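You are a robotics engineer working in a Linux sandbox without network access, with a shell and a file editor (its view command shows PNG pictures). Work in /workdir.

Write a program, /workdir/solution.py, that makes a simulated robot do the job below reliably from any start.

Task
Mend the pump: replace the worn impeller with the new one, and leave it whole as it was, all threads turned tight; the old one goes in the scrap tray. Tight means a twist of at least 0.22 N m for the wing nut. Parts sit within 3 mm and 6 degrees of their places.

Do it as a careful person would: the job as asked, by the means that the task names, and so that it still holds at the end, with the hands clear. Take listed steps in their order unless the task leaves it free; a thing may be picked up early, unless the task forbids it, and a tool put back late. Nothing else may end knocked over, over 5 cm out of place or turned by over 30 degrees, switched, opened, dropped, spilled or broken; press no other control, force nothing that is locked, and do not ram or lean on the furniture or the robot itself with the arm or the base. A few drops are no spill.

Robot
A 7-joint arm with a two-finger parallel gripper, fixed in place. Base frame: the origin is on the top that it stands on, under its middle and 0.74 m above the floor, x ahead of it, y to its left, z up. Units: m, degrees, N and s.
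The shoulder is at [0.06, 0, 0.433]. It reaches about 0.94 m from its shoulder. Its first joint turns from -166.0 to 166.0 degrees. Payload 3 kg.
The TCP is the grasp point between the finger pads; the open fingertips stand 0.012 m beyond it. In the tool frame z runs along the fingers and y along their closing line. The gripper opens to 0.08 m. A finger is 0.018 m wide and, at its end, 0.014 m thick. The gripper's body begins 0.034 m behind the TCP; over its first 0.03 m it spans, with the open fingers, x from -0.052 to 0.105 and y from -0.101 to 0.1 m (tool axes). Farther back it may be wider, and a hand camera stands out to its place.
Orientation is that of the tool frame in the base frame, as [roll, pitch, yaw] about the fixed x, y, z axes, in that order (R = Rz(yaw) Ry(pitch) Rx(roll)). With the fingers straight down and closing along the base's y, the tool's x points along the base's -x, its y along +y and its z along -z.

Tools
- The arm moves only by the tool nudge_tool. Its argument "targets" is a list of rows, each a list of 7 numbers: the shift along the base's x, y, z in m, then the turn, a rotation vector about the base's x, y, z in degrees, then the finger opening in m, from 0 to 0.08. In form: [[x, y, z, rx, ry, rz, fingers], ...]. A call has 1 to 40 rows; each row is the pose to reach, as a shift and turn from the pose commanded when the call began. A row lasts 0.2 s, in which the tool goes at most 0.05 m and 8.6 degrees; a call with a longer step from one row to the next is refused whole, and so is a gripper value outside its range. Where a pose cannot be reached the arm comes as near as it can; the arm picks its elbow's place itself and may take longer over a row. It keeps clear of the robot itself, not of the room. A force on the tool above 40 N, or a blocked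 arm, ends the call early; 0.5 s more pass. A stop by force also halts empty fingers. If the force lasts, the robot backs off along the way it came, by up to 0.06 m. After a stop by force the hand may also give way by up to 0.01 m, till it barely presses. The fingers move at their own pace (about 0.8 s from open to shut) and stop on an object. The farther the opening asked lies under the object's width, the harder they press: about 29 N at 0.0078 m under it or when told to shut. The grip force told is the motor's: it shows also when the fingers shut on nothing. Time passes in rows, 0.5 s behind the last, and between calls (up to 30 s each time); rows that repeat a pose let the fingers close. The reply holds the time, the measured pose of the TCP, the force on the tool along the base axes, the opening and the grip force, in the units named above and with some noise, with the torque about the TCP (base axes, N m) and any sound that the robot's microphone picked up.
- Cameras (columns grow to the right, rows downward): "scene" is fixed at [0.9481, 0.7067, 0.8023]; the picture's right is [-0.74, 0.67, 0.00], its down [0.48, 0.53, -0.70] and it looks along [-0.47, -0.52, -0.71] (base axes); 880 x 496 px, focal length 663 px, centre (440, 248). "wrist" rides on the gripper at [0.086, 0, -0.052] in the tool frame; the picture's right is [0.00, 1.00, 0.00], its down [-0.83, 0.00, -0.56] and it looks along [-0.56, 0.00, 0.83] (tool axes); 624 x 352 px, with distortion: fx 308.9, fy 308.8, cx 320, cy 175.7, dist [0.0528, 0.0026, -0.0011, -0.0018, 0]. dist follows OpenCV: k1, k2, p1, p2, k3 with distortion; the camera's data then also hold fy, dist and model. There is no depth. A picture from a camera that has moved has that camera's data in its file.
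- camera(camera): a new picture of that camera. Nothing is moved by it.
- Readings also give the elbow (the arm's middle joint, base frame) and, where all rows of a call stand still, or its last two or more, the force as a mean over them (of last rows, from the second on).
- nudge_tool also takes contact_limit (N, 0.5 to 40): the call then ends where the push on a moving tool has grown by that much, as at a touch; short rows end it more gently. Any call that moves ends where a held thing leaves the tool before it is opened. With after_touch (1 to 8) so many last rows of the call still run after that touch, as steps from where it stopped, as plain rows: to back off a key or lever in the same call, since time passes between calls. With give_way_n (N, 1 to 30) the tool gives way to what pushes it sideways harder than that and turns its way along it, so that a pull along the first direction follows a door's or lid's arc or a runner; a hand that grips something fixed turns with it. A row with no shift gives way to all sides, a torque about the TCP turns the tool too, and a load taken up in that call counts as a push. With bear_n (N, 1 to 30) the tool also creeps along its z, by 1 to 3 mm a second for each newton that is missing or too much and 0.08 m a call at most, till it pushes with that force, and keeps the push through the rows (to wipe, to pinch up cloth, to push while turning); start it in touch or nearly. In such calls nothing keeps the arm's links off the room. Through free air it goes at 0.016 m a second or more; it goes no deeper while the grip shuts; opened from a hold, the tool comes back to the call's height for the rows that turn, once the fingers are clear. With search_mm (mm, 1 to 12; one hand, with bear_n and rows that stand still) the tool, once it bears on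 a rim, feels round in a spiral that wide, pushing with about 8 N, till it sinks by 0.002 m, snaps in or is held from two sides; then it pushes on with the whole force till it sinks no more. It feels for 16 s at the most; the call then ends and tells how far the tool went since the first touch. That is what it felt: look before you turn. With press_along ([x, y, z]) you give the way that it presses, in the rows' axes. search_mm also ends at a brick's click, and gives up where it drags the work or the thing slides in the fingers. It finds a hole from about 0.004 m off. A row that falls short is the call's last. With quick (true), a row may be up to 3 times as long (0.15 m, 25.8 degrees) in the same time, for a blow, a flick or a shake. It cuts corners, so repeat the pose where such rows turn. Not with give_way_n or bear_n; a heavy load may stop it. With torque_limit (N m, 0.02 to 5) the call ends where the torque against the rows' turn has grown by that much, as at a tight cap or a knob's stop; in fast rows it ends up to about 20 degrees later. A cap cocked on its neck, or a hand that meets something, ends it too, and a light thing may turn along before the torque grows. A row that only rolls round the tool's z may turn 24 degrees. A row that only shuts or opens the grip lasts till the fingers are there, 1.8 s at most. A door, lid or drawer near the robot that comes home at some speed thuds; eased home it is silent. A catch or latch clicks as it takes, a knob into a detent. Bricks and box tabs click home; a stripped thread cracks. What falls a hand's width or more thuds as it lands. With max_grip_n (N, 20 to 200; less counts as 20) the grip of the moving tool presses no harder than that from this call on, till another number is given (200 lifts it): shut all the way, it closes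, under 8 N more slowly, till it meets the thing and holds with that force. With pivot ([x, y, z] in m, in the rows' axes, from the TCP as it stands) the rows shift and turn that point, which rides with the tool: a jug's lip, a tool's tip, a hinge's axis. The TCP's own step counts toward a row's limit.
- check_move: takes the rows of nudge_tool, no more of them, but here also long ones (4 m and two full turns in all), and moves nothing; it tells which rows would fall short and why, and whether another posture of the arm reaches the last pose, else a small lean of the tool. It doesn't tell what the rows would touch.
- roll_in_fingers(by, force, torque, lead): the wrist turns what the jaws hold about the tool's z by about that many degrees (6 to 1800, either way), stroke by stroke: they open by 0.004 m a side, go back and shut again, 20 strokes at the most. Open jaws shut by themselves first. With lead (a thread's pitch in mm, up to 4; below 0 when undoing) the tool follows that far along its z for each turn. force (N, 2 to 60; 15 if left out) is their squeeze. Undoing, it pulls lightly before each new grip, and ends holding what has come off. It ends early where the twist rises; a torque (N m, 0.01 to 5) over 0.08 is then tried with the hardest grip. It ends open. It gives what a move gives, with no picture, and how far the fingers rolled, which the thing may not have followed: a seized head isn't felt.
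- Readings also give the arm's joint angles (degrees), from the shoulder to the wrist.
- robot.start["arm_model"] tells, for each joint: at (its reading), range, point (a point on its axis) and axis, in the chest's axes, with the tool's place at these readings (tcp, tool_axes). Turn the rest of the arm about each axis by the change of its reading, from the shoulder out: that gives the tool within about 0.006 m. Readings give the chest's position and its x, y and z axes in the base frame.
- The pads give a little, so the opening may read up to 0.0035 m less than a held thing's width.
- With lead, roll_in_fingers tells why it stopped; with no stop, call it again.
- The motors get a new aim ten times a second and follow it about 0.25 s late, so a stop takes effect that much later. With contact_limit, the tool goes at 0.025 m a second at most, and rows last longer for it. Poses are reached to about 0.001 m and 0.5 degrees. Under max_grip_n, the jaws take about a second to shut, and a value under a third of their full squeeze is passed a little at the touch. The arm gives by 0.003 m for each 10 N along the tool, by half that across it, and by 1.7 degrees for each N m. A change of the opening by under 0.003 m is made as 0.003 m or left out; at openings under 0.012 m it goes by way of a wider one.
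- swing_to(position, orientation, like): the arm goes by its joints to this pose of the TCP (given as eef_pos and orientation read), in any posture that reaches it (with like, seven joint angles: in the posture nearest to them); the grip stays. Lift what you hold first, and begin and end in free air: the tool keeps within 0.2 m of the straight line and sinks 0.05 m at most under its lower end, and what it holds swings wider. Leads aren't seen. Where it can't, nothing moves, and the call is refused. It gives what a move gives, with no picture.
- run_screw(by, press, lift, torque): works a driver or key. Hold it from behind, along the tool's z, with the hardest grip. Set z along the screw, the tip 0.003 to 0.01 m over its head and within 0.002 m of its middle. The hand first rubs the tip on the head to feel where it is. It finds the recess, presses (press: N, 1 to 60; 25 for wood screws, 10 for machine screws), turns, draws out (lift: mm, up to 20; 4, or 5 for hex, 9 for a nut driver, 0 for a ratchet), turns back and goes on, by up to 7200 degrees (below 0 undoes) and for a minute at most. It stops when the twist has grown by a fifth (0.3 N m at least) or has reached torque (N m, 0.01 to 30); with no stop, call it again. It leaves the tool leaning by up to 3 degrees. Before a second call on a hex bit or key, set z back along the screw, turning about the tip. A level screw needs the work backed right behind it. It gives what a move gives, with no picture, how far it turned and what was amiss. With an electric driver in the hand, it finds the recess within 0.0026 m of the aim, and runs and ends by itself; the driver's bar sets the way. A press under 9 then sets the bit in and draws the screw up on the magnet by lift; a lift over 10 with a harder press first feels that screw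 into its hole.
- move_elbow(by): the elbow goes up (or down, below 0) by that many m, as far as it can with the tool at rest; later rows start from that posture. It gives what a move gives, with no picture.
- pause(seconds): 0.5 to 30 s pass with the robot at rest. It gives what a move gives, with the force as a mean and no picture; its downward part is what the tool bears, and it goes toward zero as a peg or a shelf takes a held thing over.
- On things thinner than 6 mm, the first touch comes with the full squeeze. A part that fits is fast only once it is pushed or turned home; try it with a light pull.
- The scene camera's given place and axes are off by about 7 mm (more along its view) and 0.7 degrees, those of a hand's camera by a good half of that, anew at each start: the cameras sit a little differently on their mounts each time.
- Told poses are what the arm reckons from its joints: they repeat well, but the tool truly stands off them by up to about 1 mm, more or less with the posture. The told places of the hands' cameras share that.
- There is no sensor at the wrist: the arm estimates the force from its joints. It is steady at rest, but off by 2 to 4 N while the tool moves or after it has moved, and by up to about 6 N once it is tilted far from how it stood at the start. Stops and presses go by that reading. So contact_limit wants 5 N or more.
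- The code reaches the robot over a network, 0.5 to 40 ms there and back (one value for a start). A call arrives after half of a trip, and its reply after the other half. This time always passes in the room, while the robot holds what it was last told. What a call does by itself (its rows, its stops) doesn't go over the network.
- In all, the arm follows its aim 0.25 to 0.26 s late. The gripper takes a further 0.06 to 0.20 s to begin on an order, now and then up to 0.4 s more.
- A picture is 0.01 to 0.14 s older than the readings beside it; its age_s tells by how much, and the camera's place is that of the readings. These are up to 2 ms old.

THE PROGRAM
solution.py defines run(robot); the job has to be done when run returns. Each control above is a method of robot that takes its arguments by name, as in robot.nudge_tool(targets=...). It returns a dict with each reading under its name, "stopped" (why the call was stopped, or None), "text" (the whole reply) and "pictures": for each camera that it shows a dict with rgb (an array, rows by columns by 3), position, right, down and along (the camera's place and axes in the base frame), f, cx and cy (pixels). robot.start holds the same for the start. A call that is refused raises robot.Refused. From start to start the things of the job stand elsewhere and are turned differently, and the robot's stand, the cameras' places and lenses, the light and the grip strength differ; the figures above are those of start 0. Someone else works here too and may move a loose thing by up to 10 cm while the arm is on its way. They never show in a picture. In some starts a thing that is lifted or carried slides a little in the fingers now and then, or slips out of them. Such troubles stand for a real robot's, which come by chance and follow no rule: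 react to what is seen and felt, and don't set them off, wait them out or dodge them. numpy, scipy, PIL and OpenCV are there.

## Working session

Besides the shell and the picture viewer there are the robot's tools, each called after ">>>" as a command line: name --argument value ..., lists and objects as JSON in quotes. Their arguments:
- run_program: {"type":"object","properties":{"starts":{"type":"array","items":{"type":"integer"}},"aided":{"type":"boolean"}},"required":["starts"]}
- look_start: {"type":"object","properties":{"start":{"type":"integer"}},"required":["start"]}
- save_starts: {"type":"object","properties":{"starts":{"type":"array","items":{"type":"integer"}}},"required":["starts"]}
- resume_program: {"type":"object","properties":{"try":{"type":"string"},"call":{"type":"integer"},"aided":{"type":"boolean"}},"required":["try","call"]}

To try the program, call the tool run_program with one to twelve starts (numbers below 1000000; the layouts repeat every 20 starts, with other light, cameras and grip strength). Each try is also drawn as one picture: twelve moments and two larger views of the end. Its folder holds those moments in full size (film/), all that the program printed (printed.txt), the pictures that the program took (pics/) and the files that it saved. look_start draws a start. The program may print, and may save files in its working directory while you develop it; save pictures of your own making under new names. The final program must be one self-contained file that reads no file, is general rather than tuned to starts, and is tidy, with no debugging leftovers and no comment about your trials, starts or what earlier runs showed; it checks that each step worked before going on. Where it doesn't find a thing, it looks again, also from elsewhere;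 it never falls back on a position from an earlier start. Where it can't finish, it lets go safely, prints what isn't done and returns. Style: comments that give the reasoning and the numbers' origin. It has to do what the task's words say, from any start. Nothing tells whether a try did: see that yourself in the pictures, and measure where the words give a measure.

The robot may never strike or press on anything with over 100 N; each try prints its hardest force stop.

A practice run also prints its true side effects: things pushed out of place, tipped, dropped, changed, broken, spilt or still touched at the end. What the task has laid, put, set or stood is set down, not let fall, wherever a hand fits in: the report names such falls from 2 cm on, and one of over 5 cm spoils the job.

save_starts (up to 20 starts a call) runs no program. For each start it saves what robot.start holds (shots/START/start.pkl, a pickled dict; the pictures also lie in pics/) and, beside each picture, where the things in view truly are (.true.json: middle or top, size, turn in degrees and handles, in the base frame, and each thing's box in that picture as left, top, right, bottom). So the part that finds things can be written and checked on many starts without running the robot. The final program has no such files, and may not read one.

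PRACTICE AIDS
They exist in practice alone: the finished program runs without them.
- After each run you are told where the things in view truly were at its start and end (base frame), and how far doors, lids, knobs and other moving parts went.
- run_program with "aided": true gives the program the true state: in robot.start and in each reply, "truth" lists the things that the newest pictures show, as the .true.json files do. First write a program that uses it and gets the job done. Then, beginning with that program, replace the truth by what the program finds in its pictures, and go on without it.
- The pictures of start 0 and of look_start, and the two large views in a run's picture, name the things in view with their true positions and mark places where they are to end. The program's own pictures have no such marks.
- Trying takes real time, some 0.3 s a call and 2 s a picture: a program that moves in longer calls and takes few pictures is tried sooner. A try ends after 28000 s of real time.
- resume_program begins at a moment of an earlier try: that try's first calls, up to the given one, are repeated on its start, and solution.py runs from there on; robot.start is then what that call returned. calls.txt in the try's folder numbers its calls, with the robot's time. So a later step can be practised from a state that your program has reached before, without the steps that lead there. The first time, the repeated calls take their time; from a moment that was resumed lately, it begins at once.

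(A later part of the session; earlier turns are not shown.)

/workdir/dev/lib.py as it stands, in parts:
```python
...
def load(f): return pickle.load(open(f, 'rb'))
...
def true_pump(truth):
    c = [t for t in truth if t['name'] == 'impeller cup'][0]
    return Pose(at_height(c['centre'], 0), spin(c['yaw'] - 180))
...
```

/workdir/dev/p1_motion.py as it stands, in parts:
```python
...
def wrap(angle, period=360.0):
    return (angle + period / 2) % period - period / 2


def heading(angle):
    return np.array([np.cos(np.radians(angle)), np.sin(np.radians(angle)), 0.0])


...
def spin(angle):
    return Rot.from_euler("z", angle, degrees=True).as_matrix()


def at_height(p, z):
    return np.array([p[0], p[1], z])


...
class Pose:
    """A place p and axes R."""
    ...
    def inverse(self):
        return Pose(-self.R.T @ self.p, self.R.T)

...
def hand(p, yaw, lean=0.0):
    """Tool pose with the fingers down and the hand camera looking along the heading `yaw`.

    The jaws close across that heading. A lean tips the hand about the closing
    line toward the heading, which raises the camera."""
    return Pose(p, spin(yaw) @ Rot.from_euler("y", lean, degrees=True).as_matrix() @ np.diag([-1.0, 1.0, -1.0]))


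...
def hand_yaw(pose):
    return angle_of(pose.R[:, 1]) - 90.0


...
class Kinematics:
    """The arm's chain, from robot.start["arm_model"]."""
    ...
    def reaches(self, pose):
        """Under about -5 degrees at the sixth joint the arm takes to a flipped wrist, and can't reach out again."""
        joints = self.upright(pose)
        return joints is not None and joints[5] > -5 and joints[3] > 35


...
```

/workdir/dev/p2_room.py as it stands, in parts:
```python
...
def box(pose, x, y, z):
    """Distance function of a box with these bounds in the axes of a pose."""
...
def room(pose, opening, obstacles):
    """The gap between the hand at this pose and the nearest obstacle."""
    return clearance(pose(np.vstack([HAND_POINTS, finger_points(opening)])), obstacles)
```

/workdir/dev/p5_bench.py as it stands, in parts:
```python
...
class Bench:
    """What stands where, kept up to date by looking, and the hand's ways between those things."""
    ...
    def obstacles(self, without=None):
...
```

```bash
cd /workdir; cat > /tmp/t10.py <<'EOF'
exec(open('/workdir/dev/lib.py').read())
import time
for s in (0,12,18,4,9):
    st=load(f'shots/{s}/start.pkl'); truth=sum([json.load(open(f'shots/{s}/pics/000_{c}.true.json'))['things'] for c in ('scene','wrist')],[])
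    for f in glob.glob(f'runs/01[01]_start{s}/*.pkl')[:12]: truth+=[t for t in load(f)['truth'] if t['name']=='pump leaflet']
    P=true_pump(truth); I=[t for t in truth if t['name']=='new impeller'][0]; L=[t for t in truth if t['name']=='pump leaflet']
    b=Bench(None); b.pump=P; b.clamped=False; K=Kinematics(st)
    L=L[0]; T=Pose(at_height(L['centre'],0),spin(L['yaw']-180)); F=T@Pose([0,0.099,0],Rot.from_euler('x',30,degrees=True).as_matrix())
    b.furniture.append(box(F,(-0.21,0.21),(-0.25,0.001),(-0.2,0.306)))
    ob=b.obstacles(); res=[]; t=time.time()
    for dy in range(0,360,10):
        for lean in (0,12,-12,24,-24,36,46):
          for side in (0,-0.013,0.013):
            g=hand(at_height(I['centre'],0.023)+side*heading(I['yaw']+dy+90),I['yaw']+dy,lean); res.append((room(g,0.056+1.85*abs(side),ob),dy,lean,g,side))
    res.sort(key=lambda r:-r[0]); out=[]
    for r in [r for r in res[:80] if K.reaches(r[3])][:5]: out.append('%.0f(y%d l%d s%d a%d)'%(r[0]*1000,wrap(hand_yaw(r[3])-P.yaw),r[2],r[4]*1000,r[1]%60))
    print(s,P.inverse()(I['centre']).round(3)[:2],'gap %.3f'%F.inverse()(at_height(I['centre'],0))[1],*out,'%.1fs'%(time.time()-t))
EOF
python3 /tmp/t10.py
```

```text
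0 [ 0.013 -0.106] gap 0.059 4(y-94 l24 s13 a20) 4(y-53 l0 s-13 a0) 3(y-104 l12 s13 a10) 3(y-54 l12 s-13 a0) 1(y-54 l24 s-13 a0) 1.2s
12 [-0.047 -0.129] gap 0.040 13(y-72 l12 s13 a0) 12(y-72 l0 s13 a0) 11(y-92 l12 s0 a40) 11(y-82 l12 s13 a50) 10(y-92 l12 s-13 a40) 1.2s
18 [-0.195 -0.063] gap 0.025 27(y37 l36 s0 a20) 27(y47 l36 s-13 a30) 25(y7 l36 s-13 a50) 25(y-3 l36 s13 a40) 24(y-13 l36 s13 a30) 1.2s
4 [-0.161  0.031] gap 0.188 28(y19 l12 s13 a10) 27(y9 l12 s13 a0) 1.2s
9 [ 0.045 -0.137] gap 0.065 30(y-101 l12 s13 a30) 28(y-111 l12 s0 a20) 26(y-111 l12 s-13 a20) 26(y-101 l12 s0 a30) 24(y-91 l24 s13 a40) 1.2s
```

```bash
cd /workdir && ls dev runs && cat dev/p1_motion.py dev/p2_room.py
```

```text
dev:
base.py
cam.py
dbg.py
hooks.py
lib.py
mont.py
p1_motion.py
p2_room.py
p3_sight.py
p4_parts.py
p5_bench.py
pm.py
x_survey.py

runs:
002_start1
003_start1
004_start1
005_start1
006_start1
007_start1
008_start1
009_start1
010_start0
010_start11
010_start12
010_start15
010_start18
010_start19
010_start5
010_start6
011_start0
011_start1
011_start10
011_start11
011_start2
011_start3
011_start4
011_start5
011_start6
011_start7
011_start8
011_start9
import numpy as np
import cv2
from scipy.optimize import least_squares
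from scipy.spatial.transform import Rotation as Rot

UP = np.array([0.0, 0.0, 1.0])


class Trouble(Exception):
    """A step did not work and cannot be put right."""


class Slipped(Trouble):
    """What the fingers held is gone."""


def wrap(angle, period=360.0):
    return (angle + period / 2) % period - period / 2


def heading(angle):
    return np.array([np.cos(np.radians(angle)), np.sin(np.radians(angle)), 0.0])


def angle_of(v):
    return float(np.degrees(np.arctan2(v[1], v[0])))


def spin(angle):
    return Rot.from_euler("z", angle, degrees=True).as_matrix()


def at_height(p, z):
    return np.array([p[0], p[1], z])


def flat_distance(p, q):
    return float(np.hypot(p[0] - q[0], p[1] - q[1]))


class Pose:
    """A place p and axes R."""

    def __init__(self, p, R=np.eye(3)):
        self.p, self.R = np.array(p, float), np.array(R, float)

    def __call__(self, points):
        return np.asarray(points, float) @ self.R.T + self.p

    def __matmul__(self, other):
        return Pose(self(other.p), self.R @ other.R)

    def inverse(self):
        return Pose(-self.R.T @ self.p, self.R.T)

    def moved(self, shift=(0, 0, 0), turn=(0, 0, 0)):
        """Shifted, and turned about its own origin by a rotation vector in degrees."""
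        return Pose(self.p + shift, Rot.from_rotvec(turn, degrees=True).as_matrix() @ self.R)

    @property
    def yaw(self):
        return angle_of(self.R[:, 0])

    @property
    def tilt(self):
        return float(np.degrees(np.arccos(np.clip(self.R[2, 2], -1, 1))))


# ---------------------------------------------------------------- the arm

SHOULDER = np.array([0.06, 0.0, 0.433])
CAMERA_IN_TOOL = np.array([0.086, 0.0, -0.052])
VIEW_IN_TOOL = np.array([-0.56, 0.0, 0.83])
FINGERTIP = 0.012          # the fingertips stand this far beyond the TCP
TRAVEL_Z = 0.16            # what hangs 0.03 under the TCP still clears the nuts' top at 0.118


def hand(p, yaw, lean=0.0):
    """Tool pose with the fingers down and the hand camera looking along the heading `yaw`.

    The jaws close across that heading. A lean tips the hand about the closing
    line toward the heading, which raises the camera."""
    return Pose(p, spin(yaw) @ Rot.from_euler("y", lean, degrees=True).as_matrix() @ np.diag([-1.0, 1.0, -1.0]))


def view(target, distance, yaw, lean=0.0):
    """Tool pose from which the hand camera looks at a point from this distance."""
    R = hand(target, yaw, lean).R
    return Pose(target - R @ (CAMERA_IN_TOOL + distance * VIEW_IN_TOOL), R)


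def hand_yaw(pose):
    return angle_of(pose.R[:, 1]) - 90.0


def hand_lean(pose):
    return float(np.degrees(np.arctan2(pose.R[2, 0], -pose.R[2, 2])))


def bearing(p):
    return angle_of(np.asarray(p) - SHOULDER)


def wrist_turn(pose):
    """The hand's yaw against the arm's plane. The last joint allows -119 to 209, middle 45."""
    return wrap(hand_yaw(pose) - bearing(pose.p) - 45.0) + 45.0


class Kinematics:
    """The arm's chain, from robot.start["arm_model"]."""

    def __init__(self, start):
        model, chest = start["arm_model"], np.array(start["chest position"])
        self.zero, self.range = np.array(model["at"]), np.array(model["range"])
        self.points = np.array(model["point"]) + chest
        self.axes = np.array(model["axis"]) / np.linalg.norm(model["axis"], axis=1)[:, None]
        self.tool = Pose(np.array(model["tcp"]) + chest, Rot.from_matrix(np.array(model["tool_axes"]).T).as_matrix())

    def forward(self, joints):
        turns = Rot.from_rotvec(self.axes * (joints - self.zero)[:, None], degrees=True).as_matrix()
        link, points, axes = Pose(np.zeros(3)), [], []
        for point, axis, R in zip(self.points, self.axes, turns):
            points.append(link(point))
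            axes.append(link.R @ axis)
            link = link @ Pose(point - R @ point, R)
        return link @ self.tool, np.array(points), np.array(axes)

    def upright(self, pose):
        """Joint angles for a pose with the elbow up and the wrist unflipped, or None."""
        joints = np.array([bearing(pose.p), 30.0, 0.0, 130.0, 0.0, 20.0, -wrist_turn(pose)])
        weight = np.array([1, 1, 0.3, 1, 0.3, 1, 1])   # the two twisting joints move least
        for _ in range(40):
            tool, points, axes = self.forward(joints)
            error = np.r_[pose.p - tool.p, 0.3 * Rot.from_matrix(pose.R @ tool.R.T).as_rotvec()]
            if np.linalg.norm(error) < 3e-4:
                inside = np.all((joints > self.range[:, 0] + 3) & (joints < self.range[:, 1] - 3))
                return joints if inside else None
            J = np.vstack([np.cross(axes, tool.p - points).T, 0.3 * axes.T]) * weight
            step = np.degrees(weight * (J.T @ np.linalg.solve(J @ J.T + 1e-5 * np.eye(6), error)))
            joints = joints + step * min(1.0, 15.0 / np.abs(step).max())
        return None

    def reaches(self, pose):
        """Under about -5 degrees at the sixth joint the arm takes to a flipped wrist, and can't reach out again."""
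        joints = self.upright(pose)
        return joints is not None and joints[5] > -5 and joints[3] > 35


class Arm:
    """Moves of the tool, and its latest readings."""

    def __init__(self, robot):
        self.robot, self.reply = robot, robot.start
        self.kinematics = Kinematics(robot.start)
        self.opening = 0.08
        self.load = None   # the width of the part that is being carried

    @property
    def pose(self):
        return Pose(self.p, Rot.from_euler("xyz", self.reply["orientation"], degrees=True).as_matrix())

    @property
    def p(self):
        return np.array(self.reply["eef_pos"])

    @property
    def yaw(self):
        return hand_yaw(self.pose)

    @property
    def width(self):
        return self.reply["width"]

    def call(self, tool, **arguments):
        self.reply = getattr(self.robot, tool)(**arguments)
        if self.load and self.reply["stopped"] and self.width < self.load + 0.002:
            self.reply = dict(self.robot.pause(seconds=0.8), stopped=self.reply["stopped"])
        if self.load and self.width < 0.6 * self.load:
            self.load = None
            raise Slipped("the part slipped out of the fingers")
        return self.reply["stopped"]

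    def send(self, rows, **options):
        return self.call("nudge_tool", targets=[[float(v) for v in row] for row in rows], **options)

    def shift(self, by=(0, 0, 0), turn=0.0, step=0.02, turn_step=8.0, rest=0, **options):
        """Shift, and roll about the vertical, from the commanded pose. Returns why it stopped, or None."""
        by = np.array(by, float)
        n = max(1, int(np.ceil(max(np.linalg.norm(by) / step, abs(turn) / turn_step) - 1e-9)))
        n = min(n, 40 - rest)
        rows = [[*(by * k / n), 0, 0, turn * k / n, self.opening] for k in range(1, n + 1)]
        return self.send(rows + rows[-1:] * rest, **options)

    def roll(self, turn, step=23.0, **options):
        """Roll the upright tool. Only a true roll round its own z is allowed such long rows."""
        try:
            return self.shift(turn=turn, turn_step=step, rest=1, **options)
        except self.robot.Refused:
            return self.shift(turn=turn, rest=1, **options)

    def jaws(self, opening):
        self.opening, self.load = opening, None
        self.shift(max_grip_n=200)

    def follow(self, path, rest=1, **options):
        """Go through these poses, which lie a row's step apart at most."""
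        here = self.pose
        for first in range(0, len(path), 38):
            part = path[first:first + 38]
            rows = [[*(q.p - here.p), *Rot.from_matrix(q.R @ here.R.T).as_rotvec(degrees=True), self.opening]
                    for q in part]
            if self.send(rows + rows[-1:] * rest, **options):
                return self.reply["stopped"]
            here = part[-1]
        return None

    def line(self, goal, step=0.03, **options):
        """Straight to a pose by the shortest turn."""
        here = self.pose
        shift, turn = goal.p - here.p, Rot.from_matrix(goal.R @ here.R.T).as_rotvec(degrees=True)
        n = max(1, int(np.ceil(max(np.linalg.norm(shift) / step, np.linalg.norm(turn) / 8.0))))
        return self.follow([here.moved(shift * k / n, turn * k / n) for k in range(1, n + 1)], **options)

    def miss(self, goal):
        here = self.pose
        return np.linalg.norm(goal.p - here.p), np.degrees(Rot.from_matrix(goal.R @ here.R.T).magnitude())

    def settle(self, goal):
        """Trim out what the joints' friction has left over, as the fits have about 1 mm of play."""
        for _ in range(3):
            distance, angle = self.miss(goal)
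            if distance < 0.00045 and angle < 0.5:
                break
            self.line(goal)

    def rise(self, z):
        if self.p[2] < z - 0.004 and self.line(Pose(at_height(self.p, z), self.pose.R), rest=0):
            raise Trouble("the hand was stopped on its way up")

    def arc(self, goal, z):
        """Rows at the height z round the shoulder to above a pose. The hand turns as its last joint allows."""
        ends = [np.array([bearing(q.p), flat_distance(q.p, SHOULDER), max(z, q.p[2]), wrist_turn(q), hand_lean(q)])
                for q in (self.pose, goal)]
        change = ends[1] - ends[0]
        length = np.linalg.norm([np.radians(change[0]) * max(ends[0][1], ends[1][1]), change[1], change[2]])
        n = max(1, int(np.ceil(max(length / 0.035, np.hypot(change[0] + change[3], change[4]) / 7.5))))
        return [hand(at_height(SHOULDER + r * heading(b), height), b + turn, lean)
                for b, r, height, turn, lean in ends[0] + np.outer(np.arange(1, n + 1) / n, change)]

    def travel(self, goal, z):
        """Up to the height z, across, and straight down to a pose in free air."""
        self.rise(z)
        for _ in range(2):
            path = self.arc(goal, z)
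            stopped = self.follow(path, rest=0)
            # Near the base the elbow drifts sideways, and in the end that flips the wrist.
            if abs(self.reply["joint angles"][4]) > 35:
                self.call("move_elbow", by=0.2)
            if stopped or (self.miss(path[-1])[0] < 0.006 and self.miss(path[-1])[1] < 3):
                break
        if stopped or self.line(goal) or self.miss(goal)[0] > 0.006:
            raise Trouble("the arm did not get to its place")

    def bear(self, force, seconds, **options):
        """Creep along the fingers till the tool pushes with this force."""
        self.shift(rest=int(seconds / 0.2) - 1, bear_n=force, **options)


# ---------------------------------------------------------------- room for the hand

def block_points(x, y, z, gap=0.012):
    """Points on the skin of a box."""
    axes = [np.linspace(lo, hi, max(2, int(np.ceil((hi - lo) / gap)) + 1)) for lo, hi in (x, y, z)]
    grid = np.stack(np.meshgrid(*axes, indexing="ij"), -1)
    skin = np.ones(grid.shape[:3], bool)
    skin[1:-1, 1:-1, 1:-1] = False
    return grid[skin]


# The hand in tool axes. Its outer bounds are given; the split into boxes is read off the scene pictures.
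HAND_POINTS = np.vstack([
    block_points((-0.022, 0.022), (-0.101, 0.101), (-0.060, -0.034)),         # body
    block_points((-0.032, 0.032), (-0.101, 0.101), (-0.105, -0.060)),
    block_points((-0.052, -0.022), (-0.020, 0.020), (-0.090, -0.034)),        # box on its back
    block_points((0.066, 0.107), (-0.018, 0.018), (-0.080, -0.034)),          # camera
    block_points((0.032, 0.085), (-0.010, 0.010), (-0.115, -0.070)),          # its stalk
    block_points((-0.050, 0.050), (-0.060, 0.060), (-0.200, -0.105), 0.025),  # wrist
    block_points((-0.065, 0.065), (-0.065, 0.065), (-0.340, -0.200), 0.035)])


def finger_points(opening):
    """A finger is 0.018 wide, 0.014 thick at its end and about twice that at its root."""
    return np.array([[x, side * (opening / 2 + share * thick), z]
                     for z, thick in ((0.012, 0.014), (0.002, 0.014), (-0.010, 0.017), (-0.022, 0.023), (-0.034, 0.028))
                     for side in (-1, 1) for share in (0, 0.5, 1) for x in (-0.009, 0, 0.009)])


def box(pose, x, y, z):
    """Distance function of a box with these bounds in the axes of a pose."""
    bounds, back = np.array([x, y, z]), pose.inverse()

    def distance(points):
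        beyond = np.abs(back(points) - bounds.mean(1)) - (bounds[:, 1] - bounds[:, 0]) / 2
        return np.linalg.norm(np.maximum(beyond, 0), axis=-1) + np.minimum(beyond.max(-1), 0)
    return distance


def column(foot, radius, top):
    """Distance function of an upright cylinder."""
    def distance(points):
        beyond = np.stack([np.hypot(points[..., 0] - foot[0], points[..., 1] - foot[1]) - radius,
                           points[..., 2] - top], -1)
        return np.linalg.norm(np.maximum(beyond, 0), axis=-1) + np.minimum(beyond.max(-1), 0)
    return distance


def clearance(points, obstacles):
    return min(float(distance(points).min()) for distance in obstacles)


# The plate that the robot is bolted to, measured in the scene pictures.
STAND = box(Pose(np.zeros(3)), (-0.21, 0.145), (-0.14, 0.22), (0.0, 0.105))


def room(pose, opening, obstacles):
    """The gap between the hand at this pose and the nearest obstacle."""
    return clearance(pose(np.vstack([HAND_POINTS, finger_points(opening)])), obstacles)
```

```bash
cd /workdir && cat dev/p3_sight.py dev/p4_parts.py
```

```text
# ---------------------------------------------------------------- seeing

class Picture:
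    """A picture with its camera. Colours are kept as log ratios, which shade doesn't change."""

    def __init__(self, data, mount=None, white=None):
        self.rgb = data["rgb"]
        self.told = Pose(data["position"], Rot.from_matrix(np.c_[data["right"], data["down"], data["along"]]).as_matrix())
        self.camera = self.told @ mount if mount else self.told
        self.lens = np.array([[data["f"], 0, data["cx"]], [0, data.get("fy", data["f"]), data["cy"]], [0, 0, 1.0]])
        self.dist = np.array(data.get("dist", np.zeros(5)), float)
        self.size = np.array(self.rgb.shape[1::-1])
        # The offset keeps the grain in deep shadow from looking like colour.
        logs = np.log(cv2.GaussianBlur(self.rgb.astype(np.float32), (0, 0), 0.7) + 4)
        ratios = logs[..., ::2] - logs[..., 1:2]
        self.white = self.grey_of(ratios) if white is None else white
        self.red, self.blue = np.moveaxis(ratios - self.white, -1, 0)

    @staticmethod
    def grey_of(ratios):
        """The colour cast: the commonest colour near neutral, which is the bench's."""
        ratios, grey = ratios[::4, ::4].reshape(-1, 2), np.zeros(2, np.float32)
        for reach in (0.35, 0.2, 0.12, 0.08):
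            near = np.linalg.norm(ratios - grey, axis=1) < reach
            grey = np.median(ratios[near], axis=0) if near.any() else grey
        return grey

    def project(self, points, camera=None):
        camera = camera or self.camera
        local = (np.asarray(points, float) - camera.p) @ camera.R
        depth = np.maximum(local[..., 2], 0.01)
        x, y = local[..., 0] / depth, local[..., 1] / depth
        k1, k2, p1, p2, k3 = self.dist
        r2 = np.minimum(x * x + y * y, 4.0)
        radial = 1 + r2 * (k1 + r2 * (k2 + r2 * k3))
        x, y = x * radial + 2 * p1 * x * y + p2 * (r2 + 2 * x * x), y * radial + p1 * (r2 + 2 * y * y) + 2 * p2 * x * y
        return np.stack([x, y], -1) * np.diag(self.lens)[:2] + self.lens[:2, 2]

    def rays(self, pixels):
        flat = cv2.undistortPoints(np.asarray(pixels, float).reshape(-1, 1, 2), self.lens, self.dist)[:, 0]
        return np.c_[flat, np.ones(len(flat))] @ self.camera.R.T

    def on_level(self, pixel, z):
        ray = self.rays(pixel)[0]
        return self.camera.p + ray * (z - self.camera.p[2]) / ray[2]

    def shows(self, pixels, margin=2):
        return np.all((pixels >= margin) & (pixels < self.size - margin), axis=-1)


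def sample(image, pixels):
    pixels = pixels.astype(np.float32)
    return cv2.remap(image, pixels[..., 0], pixels[..., 1], cv2.INTER_LINEAR, borderMode=cv2.BORDER_REPLICATE)


def drum(radius, bottom, top, x=0.0, sides=24):
    ring = np.array([radius * heading(360.0 * k / sides) + [x, 0, 0] for k in range(sides)])
    return np.vstack([ring + UP * bottom, ring + UP * top])


def plate(corners, thickness):
    """An upright plate with these (x, z) corners."""
    return np.array([[x, side * thickness / 2, z] for x, z in corners for side in (-1, 1)])


def star(count, *pieces):
    return [piece @ spin(360.0 * k / count).T for k in range(count) for piece in pieces]


class Shape:
    """A thing's outside as convex pieces about the middle of its foot, and its colour.

    `hue` weighs the red and blue log ratios so that grey gives 0 and the thing about 1 or more."""

    def __init__(self, name, pieces, period, hue):
        self.name, self.pieces, self.period, self.hue = name, pieces, period, hue
        self.corners = np.vstack(pieces)
        self.radius, self.height = np.hypot(*self.corners[:, :2].T).max(), self.corners[:, 2].max()

    def likeness(self, picture):
        return np.clip(self.hue[0] * picture.red + self.hue[1] * picture.blue, 0, 1.2)

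    def hulls(self, picture, pose):
        """Each piece's outline in the picture, as corners of the shape and as pixels."""
        for piece in self.pieces:
            pixels = picture.project(pose(piece))
            order = cv2.convexHull(pixels.astype(np.float32), returnPoints=False)[:, 0]
            yield piece[order], pixels[order]

    def outline(self, picture, pose):
        """Points of the shape along its outline, 2 pixels apart, and the outward directions there."""
        points, pixels, normals, owner, walls = [], [], [], [], []
        for k, (corners, hull) in enumerate(self.hulls(picture, pose)):
            sides = np.roll(hull, -1, 0) - hull
            length = np.linalg.norm(sides, axis=1) + 1e-9
            outward = np.c_[sides[:, 1], -sides[:, 0]] / length[:, None]
            way = np.r_[0, np.cumsum(length)]
            stops = np.arange(0, way[-1], max(2.0, way[-1] / 300))
            side = np.searchsorted(way, stops, "right") - 1
            share = ((stops - way[side]) / length[side])[:, None]
            points.append(corners[side] + share * (np.roll(corners, -1, 0) - corners)[side])
            pixels.append(hull[side] + share * sides[side])
            normals.append(outward[side])
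            owner.append(np.full(len(side), k))
            walls.append((outward, np.sum(outward * hull, 1)))
        points, pixels, normals, owner = map(np.concatenate, (points, pixels, normals, owner))
        free = picture.shows(pixels, 4)
        for k, (outward, offset) in enumerate(walls):
            free &= (owner == k) | (((pixels + 2 * normals) @ outward.T - offset).max(1) > 1.0)
        return points[free], normals[free]

    def edges(self, picture, pose, reach):
        """Outline points, their directions, the pixels where the colour ends, and the share that has such an end."""
        points, normals = self.outline(picture, pose)
        if len(points) < 8:
            return points[:0], normals[:0], normals[:0], 0.0
        pixels = picture.project(pose(points))
        along = np.arange(-reach - 2, reach + 2.1, 0.25)
        profile = sample(self.likeness(picture), pixels[:, None] + along[:, None] * normals[:, None])
        total = np.cumsum(profile, axis=1) - profile / 2
        inside, outside = (total[:, 8:-8] - total[:, :-16]) / 8, (total[:, 16:] - total[:, 8:-8]) / 8
        at, rows = np.argmax(inside - outside, axis=1), np.arange(len(points))
        good = ((inside - outside)[rows, at] > 0.2) & (at > 0) & (at < inside.shape[1] - 1)
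        found = pixels + along[at + 8, None] * normals
        return points[good], normals[good], found[good], good.mean()

    def slide(self, picture, likeness, pose, reach):
        """Slide the shape's silhouette over the picture by up to `reach` m. Returns the best match and its pose."""
        hulls = [hull for _, hull in self.hulls(picture, pose)]
        middle = pose(UP * self.height / 2)
        scale = picture.lens[0, 0] / np.linalg.norm(middle - picture.camera.p)
        rim, window = int(3 + 0.2 * self.radius * scale), int(2 + reach * scale)
        low = np.floor(np.vstack(hulls).min(0)).astype(int) - rim
        size = np.ceil(np.vstack(hulls).max(0)).astype(int) + rim - low
        if size.max() > picture.size[0]:
            return 0.0, pose
        silhouette = np.zeros(size[::-1], np.uint8)
        for hull in hulls:
            cv2.fillConvexPoly(silhouette, np.round((hull - low) * 16).astype(np.int32), 255, cv2.LINE_AA, 4)
        silhouette = cv2.GaussianBlur(silhouette.astype(np.float32) / 255, (0, 0), 1.0)
        silhouette -= silhouette.mean()
        patch = cv2.warpAffine(likeness, np.c_[np.eye(2), window - low], tuple(size + 2 * window))
        # Correlation, with a floor under the spread so that faint stains don't count.
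        mean, square = (cv2.blur(image, tuple(size), anchor=(0, 0))[:2 * window + 1, :2 * window + 1]
                        for image in (patch, patch * patch))
        spread = np.sqrt(np.maximum(square - mean * mean, 0) + 0.05 * silhouette.var())
        match = cv2.matchTemplate(patch, silhouette, cv2.TM_CCORR) / (silhouette.size * silhouette.std() * spread)
        _, score, _, at = cv2.minMaxLoc(match)
        moved = picture.on_level(picture.project(middle) + np.array(at) - window, middle[2])
        return score, pose.moved(moved - middle)

    def search(self, picture, near, reach, z=0.0):
        """Where the shape may stand at the height z within `reach` of a place: (match, pose), best first."""
        likeness, cell = self.likeness(picture), max(self.radius, 0.03)
        steps = np.arange(-np.ceil(reach / cell - 0.5), np.ceil(reach / cell - 0.5) + 1) * cell
        places = np.array([[near[0] + x, near[1] + y, z] for x in steps for y in steps if np.hypot(x, y) < reach + cell])
        spots = np.array([[x, y, self.height / 2] for x in np.linspace(-cell, cell, 15) for y in np.linspace(-cell, cell, 15)])
        pixels = picture.project(places[:, None] + spots * [0.6, 0.6, 1])
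        coloured = ((sample(likeness, pixels) > 0.5) & picture.shows(pixels)).sum(1) >= 4
        yaws = np.arange(0, self.period, np.clip(0.25 / self.radius, 6, 15)) if self.period else [0.0]
        found = []
        for place in places[coloured]:
            score, pose = max((self.slide(picture, likeness, Pose(place, spin(yaw)), 0.7 * cell) for yaw in yaws),
                              key=lambda hit: hit[0])
            if score > 0.4 and flat_distance(pose.p, near) < reach:
                found.append((score, pose))
        best = []
        for score, pose in sorted(found, key=lambda hit: -hit[0]):
            if all(flat_distance(pose.p, other.p) > self.radius for _, other in best):
                best.append((score, pose))
        return best

    def fit(self, pictures, pose, play=(0.02, 0.02, 0, 0, 0, 30)):
        """Lay the outline on the colour's edges. `play` tells how far each of the three shifts (m) and
        turns (degrees) may be off. Returns the pose and the share of the outline that is borne out."""
        play = np.array(play, float) * [1, 1, 1, 1, 1, self.period > 0]
        start, x, free = pose, np.zeros(np.count_nonzero(play)), np.diag(play)[:, play > 0]

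        def posed(x):
            return start.moved(*np.split(free @ x, 2))

        for reach in (6, 4, 2, 2):
            seen = [(picture, self.edges(picture, posed(x), reach)) for picture in pictures]
            x = least_squares(lambda x: np.concatenate([misses(q, posed(x), e) for q, e in seen] + [x]),
                              x, loss="cauchy", f_scale=reach / 4, max_nfev=8).x
        return posed(x), float(np.mean([edges[3] for _, edges in seen]))


def misses(picture, pose, edges, camera=None):
    """How many pixels the outline lies off the edges that were found for it."""
    points, normals, found, _ = edges
    return np.sum((picture.project(pose(points), camera) - found) * normals, axis=1)


def calibrate(pictures, shape, pose):
    """Where the hand camera truly sits, and where the shape stands, from views of it from several sides.

    The camera's told place is off by some millimetres, most of all along its view, and half a degree."""
    play = np.array([0.003, 0.003, 0.006, 0.4, 0.4, 0.4, 0.01, 0.01, 3.0])

    def unpack(x):
        x = x * play
        return Pose(np.zeros(3)).moved(x[:3], x[3:6]), pose.moved([x[6], x[7], 0], [0, 0, x[8]])

    def errors(x):
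        mount, placed = unpack(x)
        return np.concatenate([misses(q, placed, edges, q.told @ mount) for q, edges in seen] + [x])

    x = np.zeros(9)
    for reach in (14, 8, 4, 2, 2):
        mount, placed = unpack(x)
        for picture in pictures:
            picture.camera = picture.told @ mount
        seen = [(picture, shape.edges(picture, placed, reach)) for picture in pictures]
        x = least_squares(errors, x, loss="cauchy", f_scale=reach / 4, max_nfev=10).x
    return (*unpack(x), min(edges[3] for _, edges in seen))


# ---------------------------------------------------------------- the parts

STUD_CIRCLE = 0.056
YOKE = Shape("yoke", star(3, plate([(0, 0), (0, 0.007), (STUD_CIRCLE, 0), (STUD_CIRCLE, 0.007)], 0.0158),
                          drum(0.0103, 0, 0.007, STUD_CIRCLE)) + [drum(0.0117, 0, 0.0235)], 120, (1.8, 1.8))
CUP = Shape("cup", [np.vstack([drum(0.029, 0, 0.030, sides=48), drum(0.027, 0, 0.032, sides=48)])], 0, (0.7, -1.2))
IMPELLER = Shape("new impeller", star(6, plate([(0, 0), (0, 0.02), (0.021, 0), (0.021, 0.02)], 0.003),
                                      drum(0.0023, 0, 0.02, 0.0207, 8)) + [drum(0.0126, 0, 0.02)], 60, (-1.0, 1.2))
NUT = Shape("wing nut", star(2, plate([(0.006, 0), (0.0137, 0.005), (0.017, 0.0123), (0.0154, 0.018), (0.0105, 0.0175),
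                                       (0.006, 0.0085)], 0.0028)) + [drum(0.0076, 0, 0.0086)], 180, (0.0, -1.5))
TRAY = Shape("tray", [np.vstack([drum(0.012, 0, 0.03, sides=12) + [x, y, 0] for x in (-0.063, 0.063) for y in (-0.043, 0.043)])],
             180, (-0.8, -1.3))
BOARD = Shape("board", [np.array([[x, y, z] for x in (-0.1, 0.1) for y in (-0.07, 0.07) for z in (0, 0.015)])], 180, (1.5, -1.5))
STUD_ANGLES = (30.0, 150.0, 270.0)
YOKE_SEAT = 0.093


class Part:
    def __init__(self, shape):
        self.shape, self.pose = shape, None
```

```bash
cd /workdir && cat dev/p5_bench.py dev/hooks.py dev/x_survey.py dev/lib.py dev/pm.py dev/mont.py
```

```text
# ---------------------------------------------------------------- the bench

def stereo_points(first, second):
    """Points in space from two pictures that were taken a few centimetres apart."""
    greys = []
    for picture in (first, second):   # local contrast only, as the hand's shadow moves with it
        grey = np.log(cv2.cvtColor(picture.rgb, cv2.COLOR_RGB2GRAY).astype(np.float32) + 10)
        greys.append(np.clip(128 + 200 * (grey - cv2.GaussianBlur(grey, (0, 0), 12)), 0, 255).astype(np.uint8))
    here = cv2.goodFeaturesToTrack(greys[0], 800, 0.02, 5)
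    if here is None:
        return np.zeros((0, 3))
    guess = second.project([first.on_level(pixel, 0.07) for pixel in here]).astype(np.float32).reshape(here.shape)
    there, tracked, _ = cv2.calcOpticalFlowPyrLK(greys[0], greys[1], here, guess, winSize=(13, 13), maxLevel=2,
                                                 flags=cv2.OPTFLOW_USE_INITIAL_FLOW)
    a, b, base = first.rays(here), second.rays(there), second.camera.p - first.camera.p
    across = np.cross(a, b)
    depth = np.sum(np.cross(base, b) * across, 1) / (np.sum(across * across, 1) + 1e-12)
    points = first.camera.p + depth[:, None] * a
    met = np.linalg.norm(second.project(points) - there[:, 0], axis=1) < 0.7
    return points[met & (depth > 0.08) & (tracked[:, 0] > 0)]


def leaning_face(points):
    """The placard among points in space: a pose on its foot line with z up its face and y out of it,
    and the stretch of x that was seen. None if no leaning plane holds enough of them."""
    if len(points) < 25:
        return None
    trios = points[np.random.default_rng(0).integers(len(points), size=(600, 3))]
    normals = np.cross(trios[:, 1] - trios[:, 0], trios[:, 2] - trios[:, 0])
    normals /= np.linalg.norm(normals, axis=1)[:, None] + 1e-12
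    near = np.abs(normals @ points.T - np.sum(normals * trios[:, 0], 1)[:, None]) < 0.006
    face = points[near[np.argmax(near.sum(1) * (np.abs(np.abs(normals[:, 2]) - 0.45) < 0.3))]]
    for _ in range(3):
        if len(face) < 20:
            return None
        middle = face.mean(0)
        out = np.linalg.svd(face - middle, full_matrices=False)[2][2]
        face = points[np.abs((points - middle) @ out) < 0.007]
    out *= np.sign(out[2])
    along = np.cross(out, UP) / np.hypot(out[0], out[1])
    up = np.cross(along, out)
    pose = Pose(middle - up * middle[2] / up[2], np.c_[along, out, up])
    return pose, np.percentile(pose.inverse()(face)[:, 0], [1, 99])


class Bench:
    """What stands where, kept up to date by looking, and the hand's ways between those things."""

    def __init__(self, arm):
        self.arm = arm
        self.mount = self.white = None
        self.pump = None        # pose under the shaft, x along the hose barbs, with a stud at -y
        self.clamped = True     # whether the yoke and the nuts have to be reckoned with
        self.furniture = [STAND]
        self.lying = []         # the loose parts that lie on the bench
        self.tray = Part(TRAY)

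    def picture(self):
        return Picture(self.arm.robot.camera(camera="wrist")["pictures"]["wrist"], self.mount, self.white)

    def scene(self):
        return Picture(self.arm.robot.camera(camera="scene")["pictures"]["scene"])

    # -- room

    def obstacles(self, without=None):
        things = self.furniture + [part.solid() for part in self.lying if part is not without]
        if self.pump is None:
            return things
        things += [box(self.pump, (-0.1, 0.1), (-0.07, 0.07), (0, 0.016)),        # board
                   box(self.pump, (-0.052, 0.052), (-0.052, 0.052), (0, 0.026)),  # foot
                   box(self.pump, (-0.087, 0.087), (-0.011, 0.011), (0, 0.046)),  # hose barbs
                   column(self.pump.p, 0.03, 0.118 if self.clamped else 0.093)]
        for angle in STUD_ANGLES:
            spoke = self.pump @ Pose(np.zeros(3), spin(angle))
            stud = spoke([STUD_CIRCLE, 0, 0])
            things += [box(spoke, (-0.04, -0.01), (-0.055, 0.055), (0, 0.061)),   # a side of the flange
                       column(stud, 0.013, 0.061), column(stud, 0.008, 0.094), column(stud, 0.004, 0.112)]
            if self.clamped:
                things += [box(spoke, (0, STUD_CIRCLE), (-0.008, 0.008), (0, 0.101)), column(stud, 0.018, 0.119)]
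        return things

    def go(self, goal, low=TRAVEL_Z):
        """To a pose in free air, across at the lowest height from `low` on that leaves the hand room."""
        obstacles = self.obstacles()
        for z in (low, TRAVEL_Z, 0.21, 0.26, 0.31):
            if z >= low and min(room(q, self.arm.opening, obstacles) for q in self.arm.arc(goal, z)[::-2]) > 0.012:
                break
        self.arm.travel(goal, z)

    def look_from_above(self, place, turn=0.0):
        """A picture from over the placard's top, as nearly straight down as the arm reaches; else None."""
        for lean in (34, 20, 0, -10):
            pose = view(at_height(place, 0), 0.42 / np.cos(np.radians(34 - lean)), bearing(place) + turn, lean)
            if self.arm.kinematics.reaches(pose):
                self.arm.travel(pose, 0.33)
                return self.picture()
        return None

    # -- the first look round

    def pump_in(self, picture, near, reach):
        """The red yoke on its wooden board. Either alone has look-alikes in the room and on the placard."""
        wood, best = BOARD.likeness(picture), (1.15, None)
        for score, yoke in YOKE.search(picture, near, reach, YOKE_SEAT)[:4]:
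            for angle in STUD_ANGLES:
                pose = Pose(at_height(yoke.p, 0), spin(yoke.yaw - angle))
                total = score + BOARD.slide(picture, wood, pose, 0.01)[0]
                if total > best[0]:
                    best = (total, pose)
        return best[1]

    def find_pump(self, scene):
        pump = self.pump_in(scene, SHOULDER, 0.75)
        start = bearing(self.arm.p)
        ring = [SHOULDER + 0.38 * heading(b) for b in sorted(range(-100, 101, 40), key=lambda b: abs(b - start))]
        for place in ([pump.p] if pump else []) + ring:
            picture = self.look_from_above(place)
            pump = picture and self.pump_in(picture, place, 0.3)
            if pump:
                self.white = picture.white
                return pump
            scene = self.scene()
        raise Trouble("the pump is not to be seen")

    def survey(self):
        """Find the pump and the placard, and calibrate the hand camera on the yoke. Returns the close views."""
        self.pump = self.find_pump(Picture(self.arm.robot.start["pictures"]["scene"]))
        out = bearing(self.pump.p)
        # Two stereo pairs from above. The way between them also shows how the camera is rolled.
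        above = []
        for side in (-0.08, -0.05, 0.05, 0.08):
            self.arm.travel(view(self.pump.p + side * heading(out + 90), 0.42, out, 34), 0.3)
            above.append(self.picture())
        yoke, _ = YOKE.fit(above, self.pump @ Pose(UP * YOKE_SEAT, spin(STUD_ANGLES[0])))
        # Views from several sides tell the camera's offset from the yoke's.
        close = []
        for turn, lean, further in ((-60, 0, 0.0), (0, 30, 0.0), (60, 0, 0.0), (100, 0, 0.08), (150, 0, 0.0)):
            self.arm.travel(view(yoke.p + further * heading(out), 0.17, out + turn, lean), 0.17)
            close.append(self.picture())
        self.mount, yoke, share = calibrate(above + close, YOKE, yoke)
        if share < 0.4:
            raise Trouble("the views of the yoke don't agree")
        self.pump = Pose(at_height(yoke.p, 0), spin(yoke.yaw - STUD_ANGLES[0]))

        points = np.vstack([stereo_points(*above[:2]), stereo_points(*above[2:])])
        apart = np.linalg.norm(points[:, :2] - self.pump.p[:2], axis=1) > 0.12
        face = leaning_face(points[apart & (points[:, 2] > 0.012) & (points[:, 2] < 0.25)])
        if face:
            # It is an A3 sheet, 0.42 by 0.297, which may go on past either end of what was seen.
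            pose, (low, high) = face
            self.furniture.append(box(pose, (min(low, high - 0.42), max(high, low + 0.42)), (-0.25, 0.003), (-0.2, 0.3)))
        return above, close


# ================= practice only
import pickle, sys
_log = open('log.txt', 'w')
def log(*a):
    print(*a, file=_log); _log.flush()
_n = [0, 0]
def _where():
    f = sys._getframe(2); names = []
    while f and f.f_code.co_name != 'run' and len(names) < 9:
        if f.f_code.co_name not in ('send', 'follow', '<listcomp>', '<genexpr>', '_call', '_camera'): names.append(f.f_code.co_name)
        f = f.f_back
    return '<'.join(names[:4])
class _Robot:
    def __init__(s, r): s._r = r; s.start = r.start; s.Refused = r.Refused; s.truth = r.start.get('truth'); s.last = r.start
    def __getattr__(s, name):
        def _call(**k):
            try: l = getattr(s._r, name)(**k)
            except s._r.Refused as e:
                log('REFUSED', name, _where(), str(e)[:200]); raise
            _n[0] += 1
            if name == 'camera':
                s.truth = l.get('truth')
                pickle.dump({'pic': l['pictures'][k['camera']], 'p': np.array(s.last['eef_pos']), 'R': Rot.from_euler('xyz', s.last['orientation'], degrees=True).as_matrix(), 'truth': l.get('truth'), 'w': s.last['width'], 'where': _where()}, open('c%04d.pkl' % _n[0], 'wb'))
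                log(_n[0], 'PIC', k['camera'], _where()); return l
            s.last = l
            known = ('time', 'eef_pos', 'orientation', 'contact_force', 'torque', 'width', 'finger_force', 'joint angles', 'elbow', 'chest position', 'chest axes', 'mean force', "joints allow a turn about the tool's z of")
            x = [x[:160] for x in l['text'].split('\n') if x.split(':')[0] not in known and x.strip()]
            H = Pose(l['eef_pos'], Rot.from_euler('xyz', l['orientation'], degrees=True).as_matrix())
            log(_n[0], '%.0fs' % l['time'], _where(), np.round(H.p * 1000, 1).tolist(), 'y%.1f l%.0f' % (wrap(hand_yaw(H)), hand_lean(H)), 'F', np.round(l.get('mean force') or l['contact_force']).astype(int).tolist(), 'T', l['torque'][2], 'w%.1f' % (l['width'] * 1000), 'j', [int(v) for v in l['joint angles'][3:]], {a: b for a, b in k.items() if a not in ('targets', 'max_grip_n')} or '', *x)
            return l
        return _call
_run = run
def run(robot):
    try: _run(_Robot(robot))
    except Exception as e:
        import traceback; log(traceback.format_exc()); print('CRASH', repr(e)[:150])


def run(robot):
    bench = Bench(Arm(robot))
    bench.survey()
    print(bench.pump.p, bench.pump.yaw, len(bench.furniture))
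import glob, os, pickle, json
for _f in sorted(glob.glob('/workdir/dev/p[1-9]_*.py')): exec(compile(open(_f).read(), _f, 'exec'))
def load(f): return pickle.load(open(f, 'rb'))
def tr(d, name): return [t for t in d['truth'] if t['name'] == name]
def true_pump(truth):
    c = [t for t in truth if t['name'] == 'impeller cup'][0]
    return Pose(at_height(c['centre'], 0), spin(c['yaw'] - 180))
def draw(pic, items, sc=3, crop=None):
    im = cv2.resize(np.ascontiguousarray(pic.rgb[..., ::-1]), None, fx=sc, fy=sc, interpolation=cv2.INTER_CUBIC)
    allp = []
    for shape, pose in items:
        pts, _ = shape.outline(pic, pose); uv = (pic.project(pose(pts)) + 0.5) * sc - 0.5; allp.append(uv)
        for u in uv: cv2.circle(im, tuple(np.round(u).astype(int)), 1, (0, 255, 0), -1)
        for u in (shape.edges(pic, pose, 2)[2] + 0.5) * sc - 0.5: cv2.circle(im, tuple(np.round(u).astype(int)), 1, (255, 0, 255), -1)
    if crop:
        c = np.vstack(allp); c = (c.min(0) + c.max(0)) / 2 if len(c) else np.array(im.shape[1::-1]) / 2
        im = cv2.getRectSubPix(im, (crop, crop), tuple(map(float, np.round(c))))
    return im
def sheet(ims, cols, out='/tmp/m1.png'):
    h = max(i.shape[0] for i in ims); w = max(i.shape[1] for i in ims); rows = (len(ims) + cols - 1) // cols
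    W = np.zeros((rows * h, cols * w, 3), np.uint8)
    for k, i in enumerate(ims): W[k // cols * h:k // cols * h + i.shape[0], k % cols * w:k % cols * w + i.shape[1]] = i
    cv2.imwrite(out, W)
def cal010(s):
    d=load(f'/workdir/runs/010_start{s}/over0.pkl'); P=true_pump(d['truth']); pic=Picture(d['pic'])
    pics=[pic]+[Picture(load(f'/workdir/runs/010_start{s}/cal{k}.pkl')['pic'],white=pic.white) for k in range(4)]
    q0,_=YOKE.fit(pics[:1],Pose(at_height(P.p,0.093),spin(P.yaw+30)))
    m,q,qual=calibrate(pics,YOKE,q0)
    return m,pic.white,P,q,pics
def survey_of(run):
    fs=sorted(glob.glob(f'/workdir/runs/{run}/c*.pkl')); ds=[load(f) for f in fs[:14]]
    k=[i for i,d in enumerate(ds) if 'survey' in d['where'] and 'find_pump' not in d['where']][:9]
    P=true_pump(ds[k[0]]['truth']); w=Picture(ds[0]['pic']).white
    pics=[Picture(ds[i]['pic'],white=w) for i in k]
    q0,_=YOKE.fit(pics[:4],Pose(at_height(P.p,0.093),spin(P.yaw+30)))
    m,q,share=calibrate(pics,YOKE,q0)
    return m,w,P,q,pics,[ds[i] for i in k],share
import sys,cv2,numpy as np,pickle
# pm.py out cols scale pkl...
out,cols,sc=sys.argv[1],int(sys.argv[2]),float(sys.argv[3])
ims=[]
for f in sys.argv[4:]:
    crop=None
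    if ':' in f:
        f,c=f.split(':'); crop=list(map(int,c.split(',')))
    im=np.ascontiguousarray(pickle.load(open(f,'rb'))['pic']['rgb'][...,::-1])
    if crop: im=im[crop[1]:crop[3],crop[0]:crop[2]]
    im=cv2.resize(im,None,fx=sc,fy=sc,interpolation=cv2.INTER_CUBIC if sc>1 else cv2.INTER_AREA)
    cv2.putText(im,'/'.join(f.split('/')[-2:])[-34:],(3,12),0,0.42,(0,255,0),1)
    ims.append(im)
h=max(i.shape[0] for i in ims);w=max(i.shape[1] for i in ims)
rows=(len(ims)+cols-1)//cols
W=np.zeros((rows*h,cols*w,3),np.uint8)
for k,i in enumerate(ims): W[k//cols*h:k//cols*h+i.shape[0],k%cols*w:k%cols*w+i.shape[1]]=i
cv2.imwrite(out,W)
import sys,cv2,numpy as np
# mont.py out cols scale files...
out,cols,sc=sys.argv[1],int(sys.argv[2]),float(sys.argv[3])
ims=[]
for f in sys.argv[4:]:
    crop=None
    if ':' in f:
        f,c=f.split(':'); crop=list(map(int,c.split(',')))
    im=cv2.imread(f)
    if crop: im=im[crop[1]:crop[3],crop[0]:crop[2]]
    im=cv2.resize(im,None,fx=sc,fy=sc,interpolation=cv2.INTER_CUBIC if sc>1 else cv2.INTER_AREA)
    cv2.putText(im,'/'.join(f.split('/')[-2:])[-34:],(3,12),0,0.42,(0,255,0),1)
    ims.append(im)
h=max(i.shape[0] for i in ims);w=max(i.shape[1] for i in ims)
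rows=(len(ims)+cols-1)//cols
W=np.zeros((rows*h,cols*w,3),np.uint8)
for k,i in enumerate(ims): W[k//cols*h:k//cols*h+i.shape[0],k%cols*w:k%cols*w+i.shape[1]]=i
cv2.imwrite(out,W)
```

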